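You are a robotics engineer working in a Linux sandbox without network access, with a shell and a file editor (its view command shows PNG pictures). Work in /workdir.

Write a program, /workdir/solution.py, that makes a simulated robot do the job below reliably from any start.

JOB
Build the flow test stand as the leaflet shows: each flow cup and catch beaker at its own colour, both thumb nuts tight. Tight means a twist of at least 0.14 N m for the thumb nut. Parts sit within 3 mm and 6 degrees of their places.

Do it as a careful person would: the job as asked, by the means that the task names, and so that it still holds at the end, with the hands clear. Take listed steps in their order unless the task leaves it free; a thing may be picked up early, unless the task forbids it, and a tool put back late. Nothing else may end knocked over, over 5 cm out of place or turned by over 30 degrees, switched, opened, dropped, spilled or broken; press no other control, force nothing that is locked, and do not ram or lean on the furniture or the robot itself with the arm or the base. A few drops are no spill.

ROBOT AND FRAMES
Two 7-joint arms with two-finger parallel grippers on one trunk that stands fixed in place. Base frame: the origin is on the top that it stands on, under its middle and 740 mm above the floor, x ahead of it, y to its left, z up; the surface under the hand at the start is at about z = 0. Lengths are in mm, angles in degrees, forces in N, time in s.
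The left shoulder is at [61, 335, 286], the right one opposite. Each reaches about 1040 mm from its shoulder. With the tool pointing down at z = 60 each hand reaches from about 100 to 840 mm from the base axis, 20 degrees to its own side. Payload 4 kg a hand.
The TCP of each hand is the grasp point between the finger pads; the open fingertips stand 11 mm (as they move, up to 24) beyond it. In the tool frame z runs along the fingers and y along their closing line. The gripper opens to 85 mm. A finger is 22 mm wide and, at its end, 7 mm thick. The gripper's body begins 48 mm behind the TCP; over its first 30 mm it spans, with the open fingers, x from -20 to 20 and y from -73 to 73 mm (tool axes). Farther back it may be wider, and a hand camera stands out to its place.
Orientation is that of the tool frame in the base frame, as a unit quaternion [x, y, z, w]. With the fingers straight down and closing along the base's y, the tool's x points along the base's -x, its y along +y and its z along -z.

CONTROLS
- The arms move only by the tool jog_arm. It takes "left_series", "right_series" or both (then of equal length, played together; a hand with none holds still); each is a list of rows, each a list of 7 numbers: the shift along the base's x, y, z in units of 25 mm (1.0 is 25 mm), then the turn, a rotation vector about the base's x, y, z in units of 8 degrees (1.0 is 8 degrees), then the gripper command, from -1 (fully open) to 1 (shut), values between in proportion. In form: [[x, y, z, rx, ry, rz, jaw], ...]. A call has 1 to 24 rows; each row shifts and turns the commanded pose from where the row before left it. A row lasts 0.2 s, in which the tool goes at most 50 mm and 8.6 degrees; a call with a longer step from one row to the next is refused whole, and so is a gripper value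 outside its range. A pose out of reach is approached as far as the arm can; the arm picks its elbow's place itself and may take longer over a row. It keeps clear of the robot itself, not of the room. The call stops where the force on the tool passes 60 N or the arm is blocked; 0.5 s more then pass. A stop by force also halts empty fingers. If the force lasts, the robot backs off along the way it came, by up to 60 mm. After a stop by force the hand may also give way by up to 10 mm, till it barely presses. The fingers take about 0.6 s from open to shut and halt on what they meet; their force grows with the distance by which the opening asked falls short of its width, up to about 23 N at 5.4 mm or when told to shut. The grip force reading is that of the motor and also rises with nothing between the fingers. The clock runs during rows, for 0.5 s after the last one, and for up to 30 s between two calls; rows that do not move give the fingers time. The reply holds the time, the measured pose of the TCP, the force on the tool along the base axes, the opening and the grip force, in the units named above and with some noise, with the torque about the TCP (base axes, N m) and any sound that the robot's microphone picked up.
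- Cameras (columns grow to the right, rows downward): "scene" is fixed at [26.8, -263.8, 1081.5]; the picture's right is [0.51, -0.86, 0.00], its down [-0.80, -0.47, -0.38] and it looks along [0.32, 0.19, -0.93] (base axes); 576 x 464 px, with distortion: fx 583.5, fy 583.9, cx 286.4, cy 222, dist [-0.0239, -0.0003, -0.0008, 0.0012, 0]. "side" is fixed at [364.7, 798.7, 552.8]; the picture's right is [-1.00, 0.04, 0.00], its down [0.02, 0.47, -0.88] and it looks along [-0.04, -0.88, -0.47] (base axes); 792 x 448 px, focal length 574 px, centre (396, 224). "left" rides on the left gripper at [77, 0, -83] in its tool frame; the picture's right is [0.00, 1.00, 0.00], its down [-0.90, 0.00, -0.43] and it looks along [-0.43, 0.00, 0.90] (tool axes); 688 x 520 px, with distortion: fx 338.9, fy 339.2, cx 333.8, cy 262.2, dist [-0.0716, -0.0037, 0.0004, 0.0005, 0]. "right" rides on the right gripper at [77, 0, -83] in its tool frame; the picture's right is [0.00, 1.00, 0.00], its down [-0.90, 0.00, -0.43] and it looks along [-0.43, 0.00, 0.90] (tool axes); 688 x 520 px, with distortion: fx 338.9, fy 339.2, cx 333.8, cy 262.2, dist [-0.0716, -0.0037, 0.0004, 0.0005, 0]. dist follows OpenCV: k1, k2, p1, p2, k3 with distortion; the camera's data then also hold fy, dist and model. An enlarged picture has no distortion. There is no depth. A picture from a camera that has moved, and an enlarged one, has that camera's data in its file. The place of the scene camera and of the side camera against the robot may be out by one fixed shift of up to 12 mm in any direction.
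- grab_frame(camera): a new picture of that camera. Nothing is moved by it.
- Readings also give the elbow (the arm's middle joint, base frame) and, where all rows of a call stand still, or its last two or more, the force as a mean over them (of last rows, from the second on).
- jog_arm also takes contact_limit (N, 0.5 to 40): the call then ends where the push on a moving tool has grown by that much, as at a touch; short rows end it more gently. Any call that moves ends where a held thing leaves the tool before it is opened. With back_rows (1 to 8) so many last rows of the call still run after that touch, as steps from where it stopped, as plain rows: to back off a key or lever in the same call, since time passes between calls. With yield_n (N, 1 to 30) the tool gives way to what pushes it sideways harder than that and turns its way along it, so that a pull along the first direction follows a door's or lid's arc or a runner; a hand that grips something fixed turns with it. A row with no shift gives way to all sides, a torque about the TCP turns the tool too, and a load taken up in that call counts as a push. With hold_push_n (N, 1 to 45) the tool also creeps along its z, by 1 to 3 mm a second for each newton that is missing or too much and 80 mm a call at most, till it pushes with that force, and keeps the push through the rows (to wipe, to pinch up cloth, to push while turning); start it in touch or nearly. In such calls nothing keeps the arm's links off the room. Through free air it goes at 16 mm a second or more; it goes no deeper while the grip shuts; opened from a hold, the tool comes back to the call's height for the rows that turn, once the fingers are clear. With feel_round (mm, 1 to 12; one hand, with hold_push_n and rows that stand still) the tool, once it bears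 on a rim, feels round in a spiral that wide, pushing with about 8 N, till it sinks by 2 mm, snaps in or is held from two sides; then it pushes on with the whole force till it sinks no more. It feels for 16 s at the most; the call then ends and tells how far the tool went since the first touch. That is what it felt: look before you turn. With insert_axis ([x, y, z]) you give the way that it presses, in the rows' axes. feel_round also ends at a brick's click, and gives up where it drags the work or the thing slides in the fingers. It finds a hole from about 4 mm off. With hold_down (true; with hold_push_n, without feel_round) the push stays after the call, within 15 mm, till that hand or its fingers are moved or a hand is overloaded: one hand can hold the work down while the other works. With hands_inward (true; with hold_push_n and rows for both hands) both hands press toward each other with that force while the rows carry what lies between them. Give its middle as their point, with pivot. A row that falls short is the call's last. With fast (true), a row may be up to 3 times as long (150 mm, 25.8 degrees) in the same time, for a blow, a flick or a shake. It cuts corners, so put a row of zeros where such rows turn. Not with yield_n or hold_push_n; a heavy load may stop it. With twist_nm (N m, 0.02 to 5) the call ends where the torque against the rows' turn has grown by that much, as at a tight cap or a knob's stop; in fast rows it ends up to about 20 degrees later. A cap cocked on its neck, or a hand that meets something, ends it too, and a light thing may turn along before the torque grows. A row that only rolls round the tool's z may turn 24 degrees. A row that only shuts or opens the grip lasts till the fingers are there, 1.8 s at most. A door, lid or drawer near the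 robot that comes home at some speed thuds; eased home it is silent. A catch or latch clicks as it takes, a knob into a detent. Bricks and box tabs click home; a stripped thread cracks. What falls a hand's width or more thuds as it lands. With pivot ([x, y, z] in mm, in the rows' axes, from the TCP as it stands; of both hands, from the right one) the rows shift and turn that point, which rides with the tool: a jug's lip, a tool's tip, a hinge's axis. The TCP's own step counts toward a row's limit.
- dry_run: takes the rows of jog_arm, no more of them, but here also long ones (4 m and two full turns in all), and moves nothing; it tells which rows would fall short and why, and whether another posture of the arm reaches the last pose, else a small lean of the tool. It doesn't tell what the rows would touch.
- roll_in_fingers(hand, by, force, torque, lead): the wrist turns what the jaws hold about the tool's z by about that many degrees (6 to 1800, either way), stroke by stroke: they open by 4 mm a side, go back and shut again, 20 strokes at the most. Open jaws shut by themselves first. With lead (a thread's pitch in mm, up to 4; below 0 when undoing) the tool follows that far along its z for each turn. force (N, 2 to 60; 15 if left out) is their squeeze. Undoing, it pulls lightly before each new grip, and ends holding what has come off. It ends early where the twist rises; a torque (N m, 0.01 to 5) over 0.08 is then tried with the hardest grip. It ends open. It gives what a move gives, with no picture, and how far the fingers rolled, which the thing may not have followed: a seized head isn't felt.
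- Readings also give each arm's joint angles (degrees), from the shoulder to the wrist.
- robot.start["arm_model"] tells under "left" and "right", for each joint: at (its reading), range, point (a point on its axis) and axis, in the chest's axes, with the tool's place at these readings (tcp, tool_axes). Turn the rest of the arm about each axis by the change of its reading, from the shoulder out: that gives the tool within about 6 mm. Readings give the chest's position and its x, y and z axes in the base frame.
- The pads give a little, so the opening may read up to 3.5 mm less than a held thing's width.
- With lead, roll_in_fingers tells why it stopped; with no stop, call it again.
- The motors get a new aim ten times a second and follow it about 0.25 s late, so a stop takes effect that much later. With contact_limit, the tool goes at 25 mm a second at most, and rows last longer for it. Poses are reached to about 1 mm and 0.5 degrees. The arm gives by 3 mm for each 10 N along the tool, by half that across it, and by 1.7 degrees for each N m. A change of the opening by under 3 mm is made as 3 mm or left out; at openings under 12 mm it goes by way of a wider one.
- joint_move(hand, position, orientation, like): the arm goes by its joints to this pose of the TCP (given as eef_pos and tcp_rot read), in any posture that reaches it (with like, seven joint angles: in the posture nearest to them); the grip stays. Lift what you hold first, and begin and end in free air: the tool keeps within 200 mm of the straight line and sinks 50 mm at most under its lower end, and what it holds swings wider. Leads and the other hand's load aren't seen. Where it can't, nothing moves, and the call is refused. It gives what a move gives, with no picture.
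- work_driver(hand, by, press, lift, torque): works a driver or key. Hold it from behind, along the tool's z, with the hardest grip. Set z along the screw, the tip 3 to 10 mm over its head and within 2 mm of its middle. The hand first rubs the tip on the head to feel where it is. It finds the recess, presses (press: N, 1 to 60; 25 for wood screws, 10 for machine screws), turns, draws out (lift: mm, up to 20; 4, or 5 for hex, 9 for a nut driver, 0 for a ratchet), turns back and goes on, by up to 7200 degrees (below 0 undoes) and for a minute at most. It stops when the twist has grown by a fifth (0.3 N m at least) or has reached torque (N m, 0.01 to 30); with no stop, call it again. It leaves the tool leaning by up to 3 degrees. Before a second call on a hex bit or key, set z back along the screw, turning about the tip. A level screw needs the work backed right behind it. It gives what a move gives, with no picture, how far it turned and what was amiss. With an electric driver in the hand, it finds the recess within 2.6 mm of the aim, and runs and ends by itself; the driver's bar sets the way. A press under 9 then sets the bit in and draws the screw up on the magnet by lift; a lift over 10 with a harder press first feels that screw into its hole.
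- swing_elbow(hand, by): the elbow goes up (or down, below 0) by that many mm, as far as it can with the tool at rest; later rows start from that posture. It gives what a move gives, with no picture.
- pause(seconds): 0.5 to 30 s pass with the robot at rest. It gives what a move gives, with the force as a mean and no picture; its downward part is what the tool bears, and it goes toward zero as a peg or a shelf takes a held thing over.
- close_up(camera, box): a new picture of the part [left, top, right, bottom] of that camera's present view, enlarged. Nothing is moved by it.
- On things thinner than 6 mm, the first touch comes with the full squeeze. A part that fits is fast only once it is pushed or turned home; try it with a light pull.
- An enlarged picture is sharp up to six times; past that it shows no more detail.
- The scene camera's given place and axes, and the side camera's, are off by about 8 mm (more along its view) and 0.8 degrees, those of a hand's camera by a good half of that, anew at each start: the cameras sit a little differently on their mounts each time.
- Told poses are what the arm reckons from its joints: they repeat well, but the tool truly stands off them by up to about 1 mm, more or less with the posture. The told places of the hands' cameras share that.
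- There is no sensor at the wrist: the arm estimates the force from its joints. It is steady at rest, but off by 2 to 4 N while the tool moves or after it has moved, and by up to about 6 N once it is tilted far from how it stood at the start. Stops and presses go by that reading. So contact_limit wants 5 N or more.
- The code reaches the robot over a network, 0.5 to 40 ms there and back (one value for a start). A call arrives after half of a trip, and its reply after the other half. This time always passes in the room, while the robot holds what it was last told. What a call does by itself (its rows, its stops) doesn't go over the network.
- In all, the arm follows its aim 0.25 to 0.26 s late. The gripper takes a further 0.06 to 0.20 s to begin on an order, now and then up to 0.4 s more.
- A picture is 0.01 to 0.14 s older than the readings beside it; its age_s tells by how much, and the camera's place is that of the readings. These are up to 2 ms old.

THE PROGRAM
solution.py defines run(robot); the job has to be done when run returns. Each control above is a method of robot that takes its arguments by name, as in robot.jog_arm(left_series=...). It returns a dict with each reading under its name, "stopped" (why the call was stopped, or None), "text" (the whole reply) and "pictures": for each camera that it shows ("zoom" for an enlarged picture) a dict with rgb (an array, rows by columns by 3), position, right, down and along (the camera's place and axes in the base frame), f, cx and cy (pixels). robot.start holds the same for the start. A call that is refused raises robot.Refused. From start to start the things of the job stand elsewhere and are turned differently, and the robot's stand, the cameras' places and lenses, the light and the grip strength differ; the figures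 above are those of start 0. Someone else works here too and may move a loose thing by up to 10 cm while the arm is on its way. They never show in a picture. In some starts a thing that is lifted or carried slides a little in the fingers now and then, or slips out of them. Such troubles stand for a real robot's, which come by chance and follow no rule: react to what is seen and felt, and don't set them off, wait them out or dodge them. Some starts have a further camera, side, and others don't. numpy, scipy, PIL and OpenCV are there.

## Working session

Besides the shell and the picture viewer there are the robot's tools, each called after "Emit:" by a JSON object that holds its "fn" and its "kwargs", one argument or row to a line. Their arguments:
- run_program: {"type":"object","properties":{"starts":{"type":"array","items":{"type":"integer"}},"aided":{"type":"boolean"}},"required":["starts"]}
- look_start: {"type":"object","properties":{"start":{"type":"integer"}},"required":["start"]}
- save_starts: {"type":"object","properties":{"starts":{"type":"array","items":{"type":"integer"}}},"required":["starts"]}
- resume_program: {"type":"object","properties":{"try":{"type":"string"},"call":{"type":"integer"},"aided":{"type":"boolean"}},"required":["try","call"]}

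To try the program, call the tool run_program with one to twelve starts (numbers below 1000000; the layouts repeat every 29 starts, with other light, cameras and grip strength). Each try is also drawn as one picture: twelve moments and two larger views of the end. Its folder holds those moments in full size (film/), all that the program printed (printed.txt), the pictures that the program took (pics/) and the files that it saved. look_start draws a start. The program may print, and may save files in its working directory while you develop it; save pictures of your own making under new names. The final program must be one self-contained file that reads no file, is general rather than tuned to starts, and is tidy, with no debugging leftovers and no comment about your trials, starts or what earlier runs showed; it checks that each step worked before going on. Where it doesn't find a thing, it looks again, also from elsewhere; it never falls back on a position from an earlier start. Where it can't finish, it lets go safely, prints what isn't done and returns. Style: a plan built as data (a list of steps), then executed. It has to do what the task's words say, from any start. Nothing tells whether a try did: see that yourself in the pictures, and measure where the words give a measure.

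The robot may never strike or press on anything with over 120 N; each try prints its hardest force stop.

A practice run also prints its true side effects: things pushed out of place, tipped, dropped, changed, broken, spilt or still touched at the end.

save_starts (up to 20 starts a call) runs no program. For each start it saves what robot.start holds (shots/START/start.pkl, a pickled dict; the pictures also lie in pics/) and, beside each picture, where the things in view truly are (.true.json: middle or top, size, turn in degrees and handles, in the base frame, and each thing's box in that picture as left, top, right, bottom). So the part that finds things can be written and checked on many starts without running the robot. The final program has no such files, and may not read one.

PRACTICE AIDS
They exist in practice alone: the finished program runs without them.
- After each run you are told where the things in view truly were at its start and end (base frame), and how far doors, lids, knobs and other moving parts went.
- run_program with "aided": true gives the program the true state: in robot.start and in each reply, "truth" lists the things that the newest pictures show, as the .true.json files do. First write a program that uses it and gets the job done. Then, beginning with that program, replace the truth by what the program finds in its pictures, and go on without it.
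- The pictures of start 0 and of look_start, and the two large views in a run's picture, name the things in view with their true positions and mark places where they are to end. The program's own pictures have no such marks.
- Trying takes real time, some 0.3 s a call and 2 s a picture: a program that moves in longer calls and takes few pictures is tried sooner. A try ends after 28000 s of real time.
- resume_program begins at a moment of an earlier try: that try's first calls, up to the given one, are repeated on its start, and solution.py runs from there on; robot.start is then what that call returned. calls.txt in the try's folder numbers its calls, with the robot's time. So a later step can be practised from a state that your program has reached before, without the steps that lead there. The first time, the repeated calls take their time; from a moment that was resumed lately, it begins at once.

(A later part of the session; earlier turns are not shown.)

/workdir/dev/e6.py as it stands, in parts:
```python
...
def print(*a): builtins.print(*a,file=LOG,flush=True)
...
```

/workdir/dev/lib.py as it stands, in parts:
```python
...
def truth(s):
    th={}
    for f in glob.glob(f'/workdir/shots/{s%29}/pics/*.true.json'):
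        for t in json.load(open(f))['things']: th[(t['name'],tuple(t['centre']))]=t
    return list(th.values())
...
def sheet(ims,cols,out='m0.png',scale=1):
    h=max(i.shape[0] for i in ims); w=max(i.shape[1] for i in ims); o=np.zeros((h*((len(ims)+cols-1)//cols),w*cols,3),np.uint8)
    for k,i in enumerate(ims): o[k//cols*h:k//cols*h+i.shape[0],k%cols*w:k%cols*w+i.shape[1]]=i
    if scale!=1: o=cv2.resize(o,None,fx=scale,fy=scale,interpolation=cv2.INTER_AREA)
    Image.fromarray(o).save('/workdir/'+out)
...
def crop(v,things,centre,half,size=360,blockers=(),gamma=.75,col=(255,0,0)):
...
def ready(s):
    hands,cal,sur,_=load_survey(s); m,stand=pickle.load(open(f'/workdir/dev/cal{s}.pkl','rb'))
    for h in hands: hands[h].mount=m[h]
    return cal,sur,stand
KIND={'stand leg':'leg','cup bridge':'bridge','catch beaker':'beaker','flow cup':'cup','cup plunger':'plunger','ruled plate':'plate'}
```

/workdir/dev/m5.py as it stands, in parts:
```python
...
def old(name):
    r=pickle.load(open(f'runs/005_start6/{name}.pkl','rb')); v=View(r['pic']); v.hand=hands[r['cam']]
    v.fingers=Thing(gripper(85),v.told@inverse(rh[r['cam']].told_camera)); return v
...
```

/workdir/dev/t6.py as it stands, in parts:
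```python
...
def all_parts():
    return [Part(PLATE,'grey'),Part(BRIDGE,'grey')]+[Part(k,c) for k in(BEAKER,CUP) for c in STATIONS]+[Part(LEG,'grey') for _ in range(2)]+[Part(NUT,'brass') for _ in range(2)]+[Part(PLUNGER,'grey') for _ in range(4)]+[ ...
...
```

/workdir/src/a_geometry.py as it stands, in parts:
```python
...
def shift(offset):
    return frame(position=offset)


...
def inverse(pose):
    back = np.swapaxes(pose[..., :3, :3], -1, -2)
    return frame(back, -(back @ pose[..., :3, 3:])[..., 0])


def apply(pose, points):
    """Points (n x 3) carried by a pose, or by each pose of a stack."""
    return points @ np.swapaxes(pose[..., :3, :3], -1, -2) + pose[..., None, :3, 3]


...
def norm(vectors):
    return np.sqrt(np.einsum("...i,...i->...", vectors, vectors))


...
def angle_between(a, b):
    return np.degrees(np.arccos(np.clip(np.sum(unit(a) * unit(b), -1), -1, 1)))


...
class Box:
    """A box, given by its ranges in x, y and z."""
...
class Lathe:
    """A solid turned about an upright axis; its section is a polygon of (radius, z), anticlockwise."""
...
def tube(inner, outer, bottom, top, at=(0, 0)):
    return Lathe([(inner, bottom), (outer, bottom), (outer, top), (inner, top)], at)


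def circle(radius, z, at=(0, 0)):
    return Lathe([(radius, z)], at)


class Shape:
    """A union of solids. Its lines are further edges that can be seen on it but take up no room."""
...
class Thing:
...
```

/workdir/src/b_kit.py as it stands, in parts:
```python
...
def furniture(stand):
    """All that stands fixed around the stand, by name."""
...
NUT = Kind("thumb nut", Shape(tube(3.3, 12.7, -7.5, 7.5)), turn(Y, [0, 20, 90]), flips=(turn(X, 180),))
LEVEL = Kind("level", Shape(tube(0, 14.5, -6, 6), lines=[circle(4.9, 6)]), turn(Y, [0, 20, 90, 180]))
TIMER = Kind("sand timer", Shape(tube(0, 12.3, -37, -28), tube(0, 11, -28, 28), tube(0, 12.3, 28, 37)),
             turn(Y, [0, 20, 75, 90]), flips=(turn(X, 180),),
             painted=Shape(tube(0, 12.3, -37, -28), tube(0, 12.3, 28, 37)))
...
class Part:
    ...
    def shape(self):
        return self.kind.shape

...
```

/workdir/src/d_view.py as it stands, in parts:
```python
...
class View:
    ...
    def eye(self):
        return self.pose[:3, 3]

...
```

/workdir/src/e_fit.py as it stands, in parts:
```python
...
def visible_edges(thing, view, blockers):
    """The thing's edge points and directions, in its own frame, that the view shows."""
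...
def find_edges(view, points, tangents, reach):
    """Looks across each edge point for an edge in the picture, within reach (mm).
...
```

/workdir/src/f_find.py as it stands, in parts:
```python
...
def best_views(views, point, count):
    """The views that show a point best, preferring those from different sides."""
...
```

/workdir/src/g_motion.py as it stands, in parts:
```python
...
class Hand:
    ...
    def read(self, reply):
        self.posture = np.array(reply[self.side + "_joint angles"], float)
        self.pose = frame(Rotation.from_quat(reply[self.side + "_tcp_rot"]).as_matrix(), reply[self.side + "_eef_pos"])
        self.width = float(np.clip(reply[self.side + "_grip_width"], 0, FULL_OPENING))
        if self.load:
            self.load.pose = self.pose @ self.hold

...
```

```bash
cd /workdir; cat dev/t6.py dev/t8.py dev/m5.py; ls runs; ls start0/pics
```

```text
exec(open('dev/lib.py').read())
def all_parts():
    return [Part(PLATE,'grey'),Part(BRIDGE,'grey')]+[Part(k,c) for k in(BEAKER,CUP) for c in STATIONS]+[Part(LEG,'grey') for _ in range(2)]+[Part(NUT,'brass') for _ in range(2)]+[Part(PLUNGER,'grey') for _ in range(4)]+[Part(TIMER,'red'),Part(LEVEL,'lime')]
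SHORT={'catch beaker':'beaker','flow cup':'cup','ruled plate':'plate'}
def detect(s,verbose=True):
    cal,sur,stand=ready(s); F=furniture(stand); V=cal+sur; P=all_parts(); t0=time.time()
    d0=pickle.load(open(f'shots/{s%29}/start.pkl','rb')); cols=[Arm(d0,h).column for h in('left','right')]+[Thing(Shape(*POLE.shape.solids[:2]),frame())]
    area=((-340,-590),(340,590))
    S=find_parts(P[1:2],V,stand,F,cols,area); S+=find_parts(P[:1],V,stand,F,cols+P[1:2],area); t1=time.time()
    S+=find_parts(P[2:],V,stand,F,cols+[p for p in P[:2] if p.pose is not None],area)
    line=[]
    for p in P:
        n=SHORT.get(p.kind.name,p.kind.name)
        if p.pose is None: line.append(f'MISSING {p.colour} {n}'); continue
        sc=[x.score for x in S if x.pose is p.pose][0]
        rival=max([x.score for x in S if x.kind is p.kind and x.colour==p.colour and not any(q.pose is not None and q.kind is p.kind and norm(x.pose[:3,3]-q.position)<6 and unlikeness(p.kind,x.pose,q.pose)<15 for q in P)]+[0])
        tt=[t for t in truth(s) if KIND[t['name']]==n]; e=''
        tilt=angle_between(p.pose[:3,2],Z)
        if tt:
            t=min(tt,key=lambda t:norm(t['centre']-p.position)); err=norm(t['centre']-p.position); e=f" e{err:.0f}/{abs(tilt-t['tilt']):.0f}"+('!!!' if err>4 or abs(tilt-t['tilt'])>5 else '')
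        else: e=f' z{p.position[2]:.0f} t{tilt:.0f}'
        line.append(f"{n[:3]} {sc:.2f}/{rival:.2f}{e}")
    if verbose: print(s,f'{t1-t0:.0f}+{time.time()-t1:.0f}s',' | '.join(line),flush=True)
    pickle.dump([p.pose for p in P],open(f'dev/det{s}.pkl','wb'))
    return P,V,F,S
if __name__=='__main__':
    for s in map(int,sys.argv[1:]): detect(s)
exec(open('dev/lib.py').read())
KK={'beaker':BEAKER,'cup':CUP,'plunger':PLUNGER,'leg':LEG}
def true_fit(s,name,V,F):
    out=[]
    for t in truth(s):
        if KIND[t['name']]!=name: continue
        k=KK[name]; c=np.array(t['centre']); vs=best_views(V,c,6); best=None
        for az in ([0] if t['tilt']<3 else range(0,360,15)):
            T=shift(c)@turn(Z,az)@turn(Y,t['tilt'])
            r=fit(Thing(k.shape,T),vs[:3],F.values(),(1.5,1.5,.7,5,5,8),(4,2,1))
            if best is None or r.support>best.support: best=r
        r=fit(Thing(k.shape,best.pose),vs,F.values(),(1.5,1.5,.7,3,3,8),(2,1.3,1)); out.append((t,r,vs))
    return out
if __name__=='__main__':
    ims=[]
    for s in (0,1,9,16):
        cal,sur,stand=ready(s); F=furniture(stand)
        for t,r,vs in true_fit(s,'cup',cal+sur,F):
            print(s,t['tilt'],round(r.support,2),r.pose[:3,3]-t['centre'],angle_between(r.pose[:3,2],Z).round())
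            if t['tilt']>10:
                vs=sorted(vs,key=lambda v:abs(angle_between(v.eye-r.pose[:3,3],r.pose[:3,2])-90))
                ims+=[crop(vs[0],[],r.pose[:3,3],42,380),crop(vs[0],[Thing(CUP.shape,r.pose)],r.pose[:3,3],42,380)]
    sheet(ims,4)
exec(open('dev/lib.py').read())
hands={h:H(h) for h in('left','right')}
d0=pickle.load(open('shots/6/start.pkl','rb')); rh={h:Hand(d0,h) for h in hands}
def old(name):
    r=pickle.load(open(f'runs/005_start6/{name}.pkl','rb')); v=View(r['pic']); v.hand=hands[r['cam']]
    v.fingers=Thing(gripper(85),v.told@inverse(rh[r['cam']].told_camera)); return v
if os.path.exists('dev/calm5.pkl'):
    m,stand=pickle.load(open('dev/calm5.pkl','rb'))
    for h in hands: hands[h].mount=m[h]
else:
    B=[old(f'b{i:02d}') for i in range(12)]; stand=true_stand(6)
    for h in hands:
        V=[v for v in B if v.hand.side==h]; st,sup=calibrate(hands[h],stand,V); print(h,len(V),sup,motion_between(stand,st),motion_between(frame(),hands[h].mount))
    pickle.dump(({h:hands[h].mount for h in hands},stand),open('dev/calm5.pkl','wb'))
def axis_hit(v,z):
    u=(v.size/2-v.centre)/v.focal; d=v.pose[:3,:3]@np.r_[u,1]; return v.eye+d*(z-v.eye[2])/d[2]
003_start6
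004_start6
005_start6
006_start4
007_start18
008_start18
009_start18
010_start18
011_start18
012_start0
012_start4
013_start0
013_start1
013_start11
013_start16
013_start18
013_start19
013_start2
013_start3
013_start4
013_start9
000_left.json
000_left.png
000_right.json
000_right.png
000_scene.json
000_scene.png
000_side.json
000_side.png
```

View /workdir/start0/pics/000_scene.png

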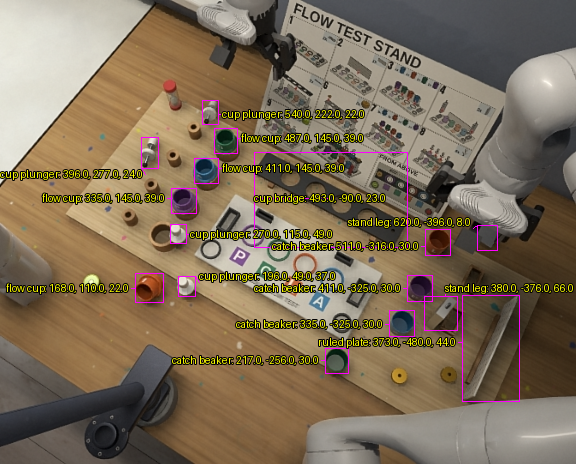

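View /workdir/start0/pics/000_side.png

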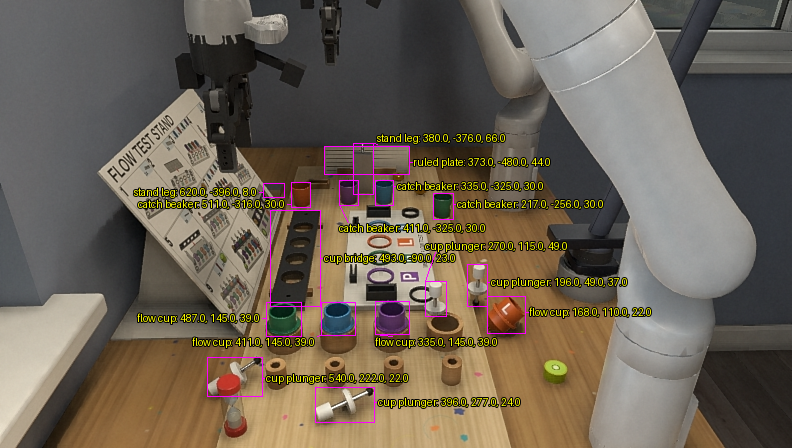

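```bash
cd /workdir && cat dev/rect.py | head -30; ls runs/005_start6 | head -80 | tr '\n' ' '; cat > dev/t9.py <<'EOF'
exec(open('dev/lib.py').read())
s=int(sys.argv[1]); cal,sur,stand=ready(s); F=furniture(stand)
c=apply(stand,np.array([[float(x) for x in sys.argv[2].split(',')]]))[0]; half=float(sys.argv[3])
vs=best_views(cal+sur,c,4)
th=[F[k] for k in F if k not in('table','back wall','sill','right wall')]
sheet([crop(v,th,c,half,560) for v in vs],2)
for v in vs: print(apply(inverse(stand),v.eye[None]))
EOF
python3 dev/t9.py 9 60,-345,25 130
```

```text
import sys; sys.path.insert(0,'dev')
from ba import *
import json
def truth(s):
    th={}
    for f in glob.glob(f'shots/{s}/pics/*.true.json'):
        for t in json.load(open(f))['things']: th[(t['name'],tuple(t['centre']))]=t
    return list(th.values())
def origin(s):
    b=[t for t in truth(s) if t['name']=='cup bridge'][0]['centre']; return np.array([b[0]-493+344,b[1],0.])
def rect(p,O,U,V,ur,vr,sc,grid,lab=1):
    u=np.arange(ur[0],ur[1],np.sign(ur[1]-ur[0])/sc); v=np.arange(vr[0],vr[1],np.sign(vr[1]-vr[0])/sc)
    P=np.array(O,float)+u[None,:,None]*np.array(U,float)+v[:,None,None]*np.array(V,float)
    uv=proj(p,P.reshape(-1,3)).reshape(len(v),len(u),2).astype(np.float32)
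    im=cv2.remap(p['rgb'],uv[...,0],uv[...,1],cv2.INTER_CUBIC)
    im=(255*(im/255.)**.7).astype(np.uint8); ov=im.copy()
    for g in np.arange(-2000,2000,grid):
        if min(ur)<=g<=max(ur):
            i=int(round(abs(g-ur[0])*sc)); cv2.line(ov,(i,0),(i,len(v)),(0,255,255),1)
            if (g/grid)%lab==0: cv2.putText(im,str(g),(i+1,10),0,.33,(255,0,0)); cv2.putText(ov,str(g),(i+1,10),0,.33,(255,0,0))
        if min(vr)<=g<=max(vr):
            i=int(round(abs(g-vr[0])*sc)); cv2.line(ov,(0,i),(len(u),i),(0,255,255),1)
            if (g/grid)%lab==0: cv2.putText(im,str(g),(0,i-1),0,.33,(255,0,0)); cv2.putText(ov,str(g),(0,i-1),0,.33,(255,0,0))
    return cv2.addWeighted(im,.7,ov,.3,0)
if __name__=='__main__':
    ims=[]
    for s in (6,7,11,15,9,3):
        d=pickle.load(open(f'shots/{s}/start.pkl','rb'))
        ims.append(rect(d['pictures']['scene'],origin(s),[0,1,0],[1,0,0],(750,-850),(600,-500),.5,100)); print(s,origin(s))
    Image.fromarray(np.vstack([np.hstack(ims[i:i+2]) for i in(0,2,4)])).save('m0.png')
b00.pkl b00.png b01.pkl b01.png b02.pkl b02.png b03.pkl b03.png b04.pkl b04.png b05.pkl b05.png b06.pkl b06.png b07.pkl b07.png b08.pkl b08.png b09.pkl b09.png b10.pkl b10.png b11.pkl b11.png beaker_side.pkl beaker_side.png beaker_side_f.pkl beaker_side_f.png beaker_top.pkl beaker_top.png beaker_top_f.pkl beaker_top_f.png bridge_side.pkl bridge_side.png bridge_side_f.pkl bridge_side_f.png bridge_top.pkl bridge_top.png bridge_top_f.pkl bridge_top_f.png bring_top.pkl bring_top.png bring_top_f.pkl bring_top_f.png cal.npy calls.txt cup_side.pkl cup_side.png cup_side_f.pkl cup_side_f.png cup_top.pkl cup_top.png cup_top_f.pkl cup_top_f.png film film.png grip_x.pkl grip_x.png grip_x_f.pkl grip_x_f.png grip_y-0.5.pkl grip_y-0.5.png grip_y-1.pkl grip_y-1.png grip_y0.5.pkl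 grip_y0.5.png grip_y0.pkl grip_y0.png grip_y1.pkl grip_y1.png grip_yf.pkl grip_yf.png leg_side.pkl leg_side.png leg_side_f.pkl leg_side_f.png leg_top.pkl leg_top.png leg_top_f.pkl leg_top_f.png [[  27.91 -470.45  354.44]]
[[  80.64 -154.6   354.34]]
[[-140.29 -300.41  354.53]]
[[ 292.24 -301.94  354.63]]
```

View /workdir/m0.png

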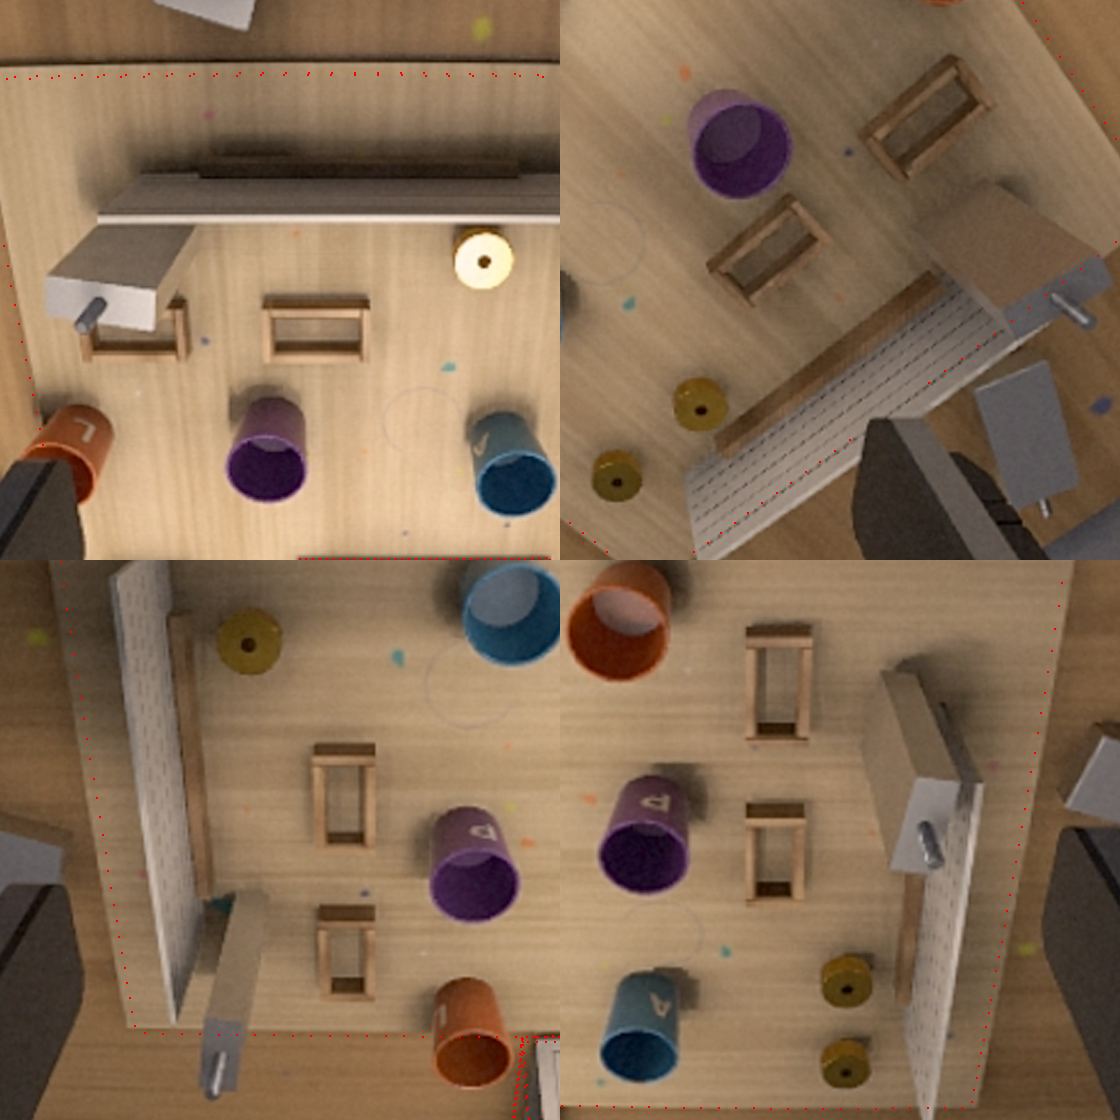

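```bash
cd /workdir && cat > dev/dims.py <<'EOF'
exec(open('/workdir/dev/lib.py').read())
from scipy.optimize import minimize
def merit(shape,cases,reach=1.5):
    tot=0;n=0
    for pose,views,blockers in cases:
        for v in views:
            p,t=visible_edges(Thing(shape,pose),v,blockers)
            if len(p)<5: continue
            m,_,c,px=find_edges(v,apply(pose,p),t@pose[:3,:3].T,reach)
            tot+=np.sum(np.clip(c/0.1-0.3,0,1)*np.exp(-(m/(reach*.6))**2)); n+=len(p)
    return tot/max(n,1)
def tune(make,x0,cases,steps=(2,1,.5),reach=(3,2,1.3)):
    x=np.array(x0,float)
    for st,r in zip(steps,reach):
        best=merit(make(*x),cases,r)
        for it in range(8):
            moved=False
            for i in range(len(x)):
                for d in(st,-st):
                    y=x.copy(); y[i]+=d; m=merit(make(*y),cases,r)
                    if m>best: best,x,moved=m,y,True; break
            if not moved: break
    return x,round(best,2)
EOF
cat > dev/t10.py <<'EOF'
exec(open('dev/dims.py').read())
R={s:ready(s) for s in(9,16,3)}
def cases(at,n=4): return [(st,best_views(c+u,apply(st,np.array([at]))[0],n),[]) for c,u,st in R.values()]
def legh(x,y,a,b,w,h): return Shape(*[Box((x+s*(a-w),x+s*a),(y-b,y+b),(9,h)) for s in(-1,1)],*[Box((x-a,x+a),(y+s*(b-w),y+s*b),(9,h)) for s in(-1,1)])
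print(tune(legh,[45,-315,25,13,4,24],cases([45,-315,20])))
print(tune(legh,[135,-315,25,13,4,24],cases([135,-315,20])))
def plateh(x,y,a,b,h): return Shape(*[Box((x-a,x+a),(y+s*2,y+s*b),(9,h)) for s in(-1,1)])
print(tune(plateh,[25,-390,75,8,24],cases([25,-390,20])))
def cuph(x,y,i,o,h): return Shape(*[tube(i,o,9,h,(x+76*k,y)) for k in range(4)])
print(tune(cuph,[-89,235,20,25,41],cases([25,235,20])))
print(tune(cuph,[-89,315,6,13,44],cases([25,315,20])))
def board(a,b,c,d): return Shape(Box((a,b),(c,d),(0,9)))
print(tune(board,[-144,196,-438,438],cases([25,315,20])+cases([25,-315,20])))
EOF
python3 dev/t10.py; python3 dev/t9.py 9 145,120,20 70
```

```text
(array([  45. , -315. ,   26. ,   14. ,    5. ,   21.5]), np.float64(0.51))
(array([ 135., -315.,   26.,   14.,    5.,   22.]), np.float64(0.5))
(array([  25. , -390. ,   70. ,    9. ,   24.5]), np.float64(0.47))
(array([-89. , 235. ,  19. ,  25.5,  41. ]), np.float64(0.44))
(array([-88.5, 315. ,   5. ,  13. ,  39. ]), np.float64(0.49))
(array([-145. ,  194.5, -440. ,  439.5]), np.float64(0.52))
[[200.21 173.73 348.4 ]]
[[ -2.43 -85.18 253.69]]
[[-66.7  194.82 348.  ]]
[[390.67 363.88 348.29]]
```

View /workdir/m0.png

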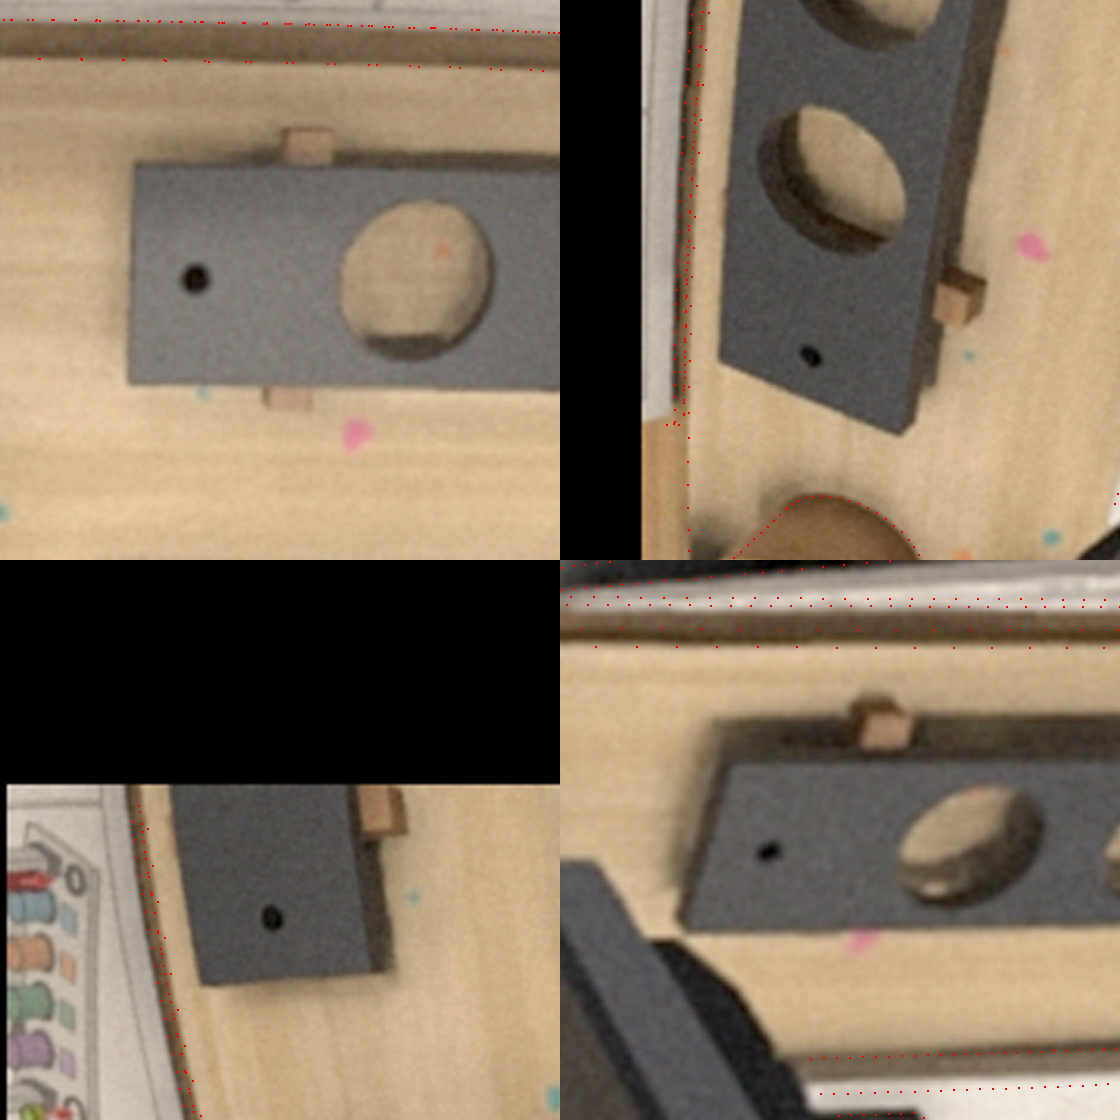

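```bash
cd /workdir && ls runs/005_start6/*.png | grep -v -e _f.png -e '/b[01]' | xargs -n1 basename | tr '\n' ' '; cat > dev/m6.py <<'EOF'
exec(open('dev/m5.py').read())
names=sys.argv[1:]
sheet([cv2.resize(old(n).rgb,None,fx=400/old(n).rgb.shape[1],fy=400/old(n).rgb.shape[1],interpolation=cv2.INTER_AREA) for n in names],4)
EOF
python3 dev/m6.py nut_side nut_top level_side level_top timer_side timer_top plunger_side plunger_top 2>&1 | tail -3
```

```text
beaker_side.png beaker_top.png bridge_side.png bridge_top.png bring_top.png cup_side.png cup_top.png film.png grip_x.png grip_y-0.5.png grip_y-1.png grip_y0.5.png grip_y0.png grip_y1.png grip_yf.png leg_side.png leg_top.png level_side.png nut_side.png nut_top.png own-0.5.png own-1.png own0.5.png own0.png own1.png pl_top.png plate_side.png ring_side.png ring_top.png slot_side.png slot_top.png sock_side.png sock_top.png timer_side.png                       ~~~^^^
  File "<string>", line 5, in old
FileNotFoundError: [Errno 2] No such file or directory: 'runs/005_start6/level_top.pkl'
```

```bash
cd /workdir && python3 dev/m6.py nut_side nut_top level_side timer_side pl_top plate_side cup_side cup_top leg_side leg_top beaker_side beaker_top 2>&1 | tail -3
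```

```text
(no output)
```

View /workdir/m0.png

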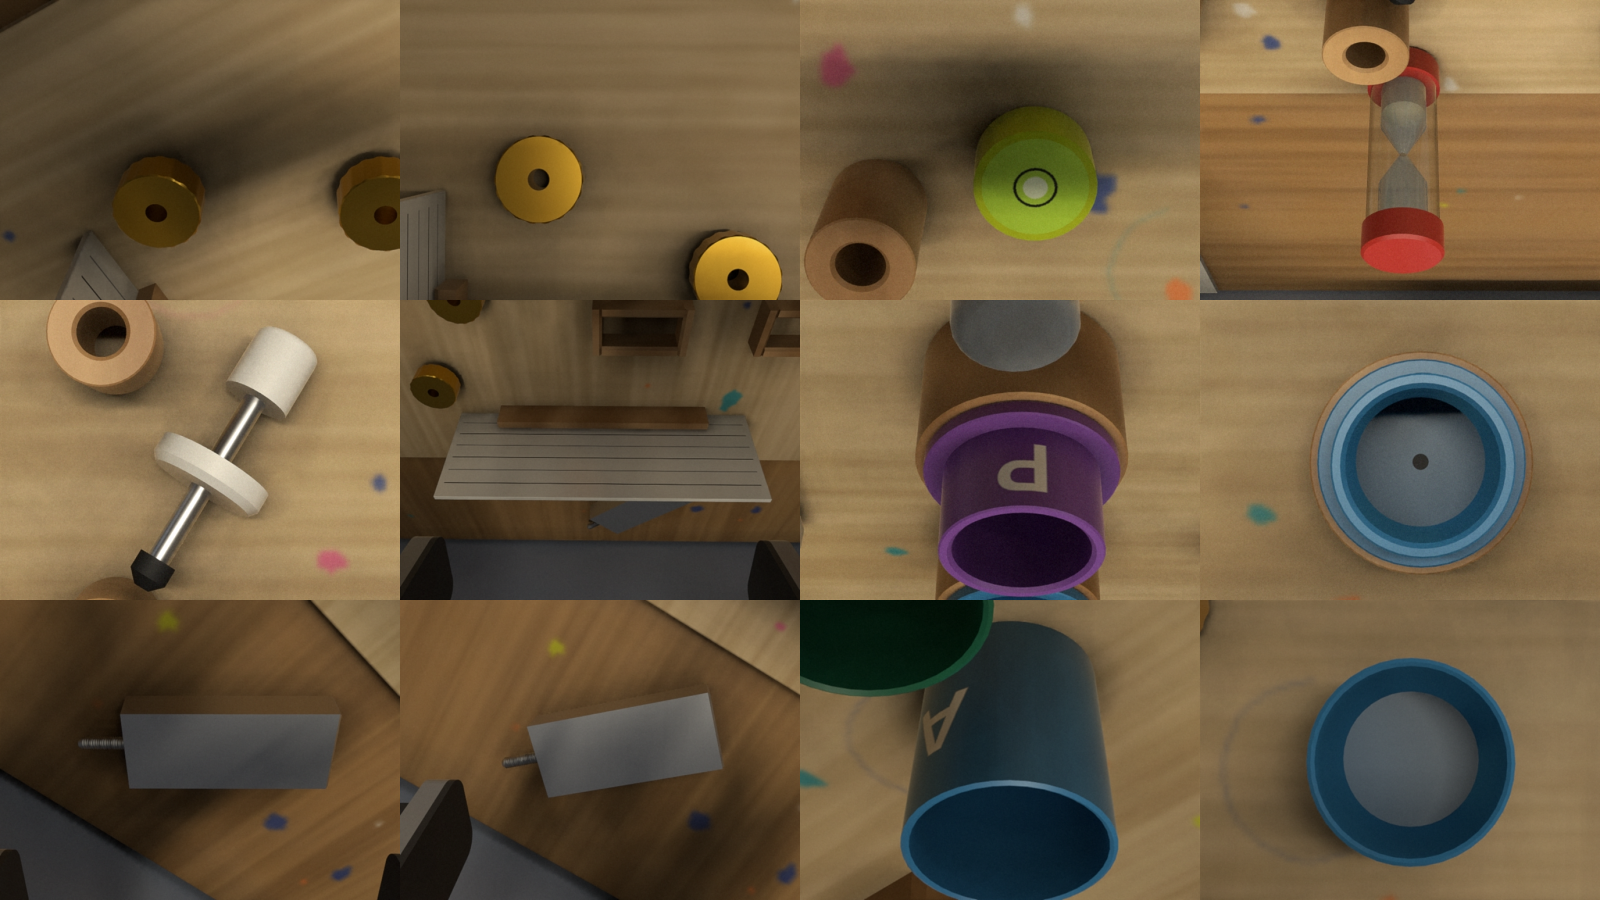

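```bash
cd /workdir && cat > dev/t11.py <<'EOF'
exec(open('dev/dims.py').read())
exec(open('dev/m5.py').read())
def hit(v,u,z):
    d=v.pose[:3,:3]@np.r_[(np.array(u)*v.size[0]/400-v.centre)/v.focal,1]; return v.eye+d*(z-v.eye[2])/d[2]
def joint(make,x0,pose,views,doubt,steps=(1,.5,.25),lift=None):
    x=np.array(x0,float)
    for it in range(3):
        r=fit(Thing(make(*x),pose),views,(),doubt,(4,3,2,1.3,.8,.6)); pose=r.pose
        x,m=tune(make,x,[(pose,views,[])],steps,(1.5,1,.6))
    print(x,m,round(r.support,2),pose[:3,3],angle_between(pose[:3,2],Z)); return Thing(make(*x),pose)
ims=[]
def show(t,views,half):
    for v in views: ims.append(crop(v,[t],t.position,half,400))
UP=(10,10,.3,.3,.3,1)
V=[old('nut_side'),old('nut_top')]
t=joint(lambda r,h,i:Shape(tube(i,r,0,h)),[13,12,3.3],shift(hit(V[1],(139,179),21)-12*Z),V,UP); show(t,V,25)
V=[old('level_side')]
t=joint(lambda r,h,i:Shape(tube(0,r,0,h),lines=[circle(i,h)]),[14.5,14,4.9],shift(hit(V[0],(235,187),23)-14*Z),V,UP); show(t,V,25)
V=[old('timer_side')]
t=joint(lambda r,h,c,g:Shape(tube(0,r,0,c),tube(0,g,c,h-c),tube(0,r,h-c,h)),[12.3,74,9,11],shift(hit(V[0],(202,252),83)-74*Z),V,UP); show(t,V,45)
V=[old('cup_side'),old('cup_top')]
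def cup(R,F,f0,f1,i,top,ii,fl,h): return Shape(Lathe([(2, -28), (3.2, -28), (3.2, -24), (R, -12), (R, f0), (F, f0), (F, f1), (R, f1),(R, top), (i, top), (ii, top-2), (ii, fl), (h, fl)]))
t=joint(cup,[19,23.7,2,5,17,28,16,-15,2],shift(hit(V[1],(221,162),39)),V,(10,10,1.,.3,.3,1)); show(t,V,35)
V=[old('beaker_side'),old('beaker_top')]
def bk(b,R,top,i,ib,fl): return Shape(Lathe([(0, -21), (b, -21), (R, top), (i, top), (ib, fl), (0, fl)]))
t=joint(bk,[17,19.7,21,18,15.5,-19],shift(hit(V[1],(211,162),30)),V,(10,10,.3,.3,.3,1)); show(t,V,35)
sheet(ims,4)
EOF
python3 dev/t11.py
```

```text
[13.5  14.25  3.05] 0.72 0.89 [ 268.8  -445.6     9.49] 0.06071753504411
[15.25 12.75  5.15] 0.78 0.87 [245.83 267.38   9.01] 0.07202965063157882
[12.3  74.25  9.   12.25] 0.55 0.64 [524.89 237.32   9.27] 0.2190904987185317
[ 18.75  23.7    1.5    5.5   17.    27.5   16.   -12.25   2.  ] 0.79 0.86 [409.67 146.3   38.84] 0.11320992334161911
[ 17.    19.95  21.    18.5   15.5  -15.5 ] 0.81 0.93 [ 334.62 -324.22   29.75] 0.2827736459401397
```

View /workdir/m0.png

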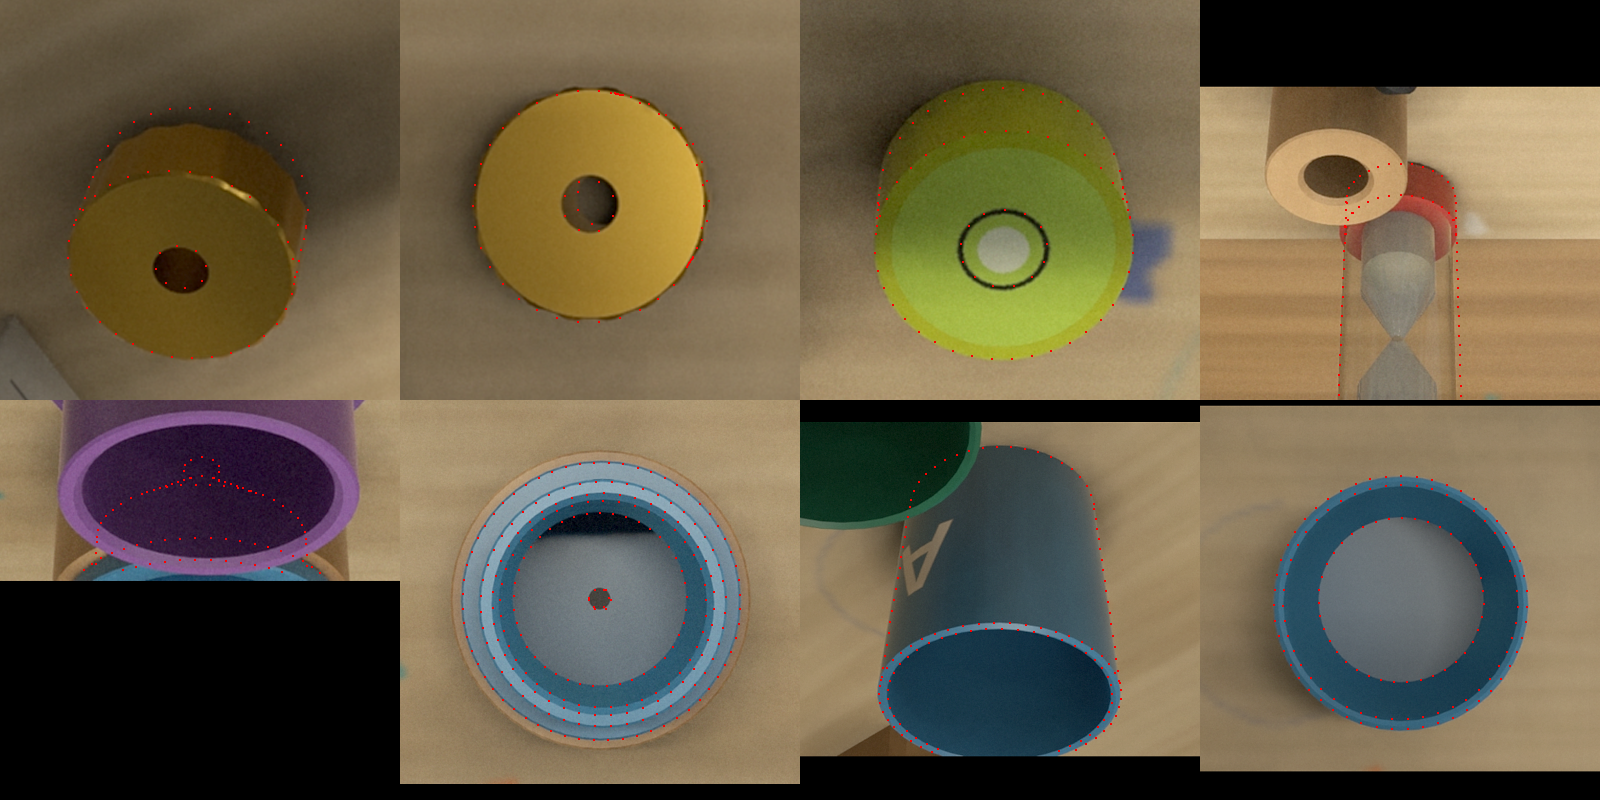

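```bash
cd /workdir && cat > dev/t12.py <<'EOF'
exec(open('dev/lib.py').read())
from collections import defaultdict
D=defaultdict(lambda:defaultdict(list))
for s in range(29):
    for t in truth(s): D[KIND[t['name']]][(int(round(t['tilt']/3)*3),int(t['centre'][2]))].append(s)
for k in('plunger','cup','beaker','leg','plate','bridge'):
    print(k,{a:(b if len(b)<5 else len(b)) for a,b in sorted(D[k].items())})
EOF
python3 dev/t12.py; python3 dev/t6.py 11 16 18 19
```

```text
plunger {(0, 37): 30, (3, 49): [0, 6, 19, 26], (6, 47): [2], (99, 15): 8, (99, 24): 63, (102, 24): [17], (105, 23): [7], (114, 22): 8}
cup {(0, 28): 11, (0, 37): 5, (0, 39): 87, (6, 37): [4, 12], (45, 22): 6, (45, 31): [2, 9, 9, 23], (75, 30): [1]}
beaker {(0, 21): 6, (0, 30): 105, (21, 26): [3], (87, 18): [9, 13, 19, 24]}
leg {(0, 66): 47, (87, 11): [4], (90, 8): 8, (90, 20): [16, 23]}
plate {(0, 44): 29}
bridge {(0, 23): 29}
11 4+10s pla 0.95/0.36 e3/1 | bri 1.19/0.79 e2/0 | bea 1.06/0.81 e3/0 | bea 0.93/0.73 e2/1 | bea 0.96/0.81 e3/1 | bea 1.03/0.85 e3/0 | cup 1.06/0.81 e2/1 | cup 0.93/0.71 e2/2 | cup 0.98/0.86 e2/0 | cup 1.02/0.67 e2/1 | leg 1.11/0.35 e3/0 | leg 1.06/0.35 e3/0 | thu 1.19/1.03 z17 t1 | thu 1.06/1.03 z17 t2 | plu 1.14/0.96 e1/0 | plu 1.00/0.96 e2/1 | plu 1.00/0.96 e1/1 | plu 0.99/0.96 e1/1 | san 0.98/0.44 z12 t88 | lev 1.15/1.15 z19 t178
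16 3+10s pla 1.04/0.28 e1/1 | bri 1.14/0.75 e2/2 | bea 1.11/0.88 e2/0 | bea 0.99/0.79 e2/1 | bea 1.08/0.87 e1/0 | bea 1.11/0.88 e2/1 | cup 1.01/0.85 e2/0 | cup 1.06/0.78 e2/1 | cup 0.77/0.77 e13/131!!! | cup 1.04/0.77 e2/1 | leg 1.23/1.10 e2/1 | leg 1.23/1.10 e2/1 | thu 1.21/1.00 z17 t3 | thu 1.20/1.00 z18 t2 | plu 1.11/1.04 e3/0 | plu 1.10/1.04 e3/1 | plu 1.09/1.04 e3/1 | plu 1.07/1.04 e3/1 | san 0.95/0.58 z47 t1 | lev 1.12/1.12 z19 t4
18 3+10s pla 1.03/0.69 e1/0 | bri 1.18/0.78 e1/1 | bea 1.04/0.85 e0/2 | bea 0.99/0.74 e1/2 | bea 1.06/0.89 e1/0 | bea 0.97/0.77 e1/1 | cup 0.91/0.77 e1/3 | cup 0.94/0.74 e1/2 | cup 1.02/0.79 e1/0 | cup 0.98/0.83 e1/1 | leg 1.20/0.30 e1/0 | leg 1.13/0.30 e1/0 | thu 1.10/0.99 z19 t5 | thu 0.99/0.99 z18 t1 | plu 1.13/1.00 e2/1 | plu 1.09/1.00 e2/1 | plu 1.05/1.00 e2/2 | plu 1.04/1.00 e2/2 | san 0.97/0.65 z47 t0 | lev 0.99/0.96 z12 t21
19 4+10s pla 0.65/0.43 e34/1!!! | bri 1.16/0.82 e2/1 | bea 0.99/0.85 e1/1 | bea 0.96/0.71 e2/9!!! | bea 0.90/0.81 e2/1 | bea 1.02/0.82 e1/1 | cup 1.03/0.83 e2/1 | cup 0.96/0.72 e2/2 | cup 0.92/0.63 e2/0 | cup 0.95/0.71 e2/1 | leg 1.03/0.39 e1/0 | leg 1.01/0.39 e1/0 | thu 1.07/1.02 z17 t2 | thu 1.06/1.02 z18 t15 | plu 1.09/0.84 e1/1 | plu 1.06/0.84 e2/0 | plu 1.01/0.84 e2/2 | plu 1.00/0.84 e2/1 | san 0.90/0.51 z47 t0 | lev 1.18/1.17 z19 t3
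```

```bash
cd /workdir && cat > dev/t13.py <<'EOF'
exec(open('dev/t6.py').read().split("if __name__")[0])
ims=[]
for s in (0,1,2,3,4,9,11,16,18,19):
    cal,sur,stand=ready(s); P=all_parts()
    for p,T in zip(P,pickle.load(open(f'dev/det{s}.pkl','rb'))): p.pose=T
    for p in P:
        if p.kind in(NUT,LEVEL,TIMER) and p.pose is not None:
            vs=best_views(cal+sur,p.position,8); v=max(vs,key=lambda v:angle_between(v.eye-p.position,Z)/norm(v.eye-p.position))
            im=crop(v,[],p.position,45 if p.kind is TIMER else 26,190); cv2.putText(im,str(s),(2,12),0,.45,(255,255,255)); ims.append(im)
sheet(ims,8)
EOF
python3 dev/t13.py
```

```text
(no output)
```

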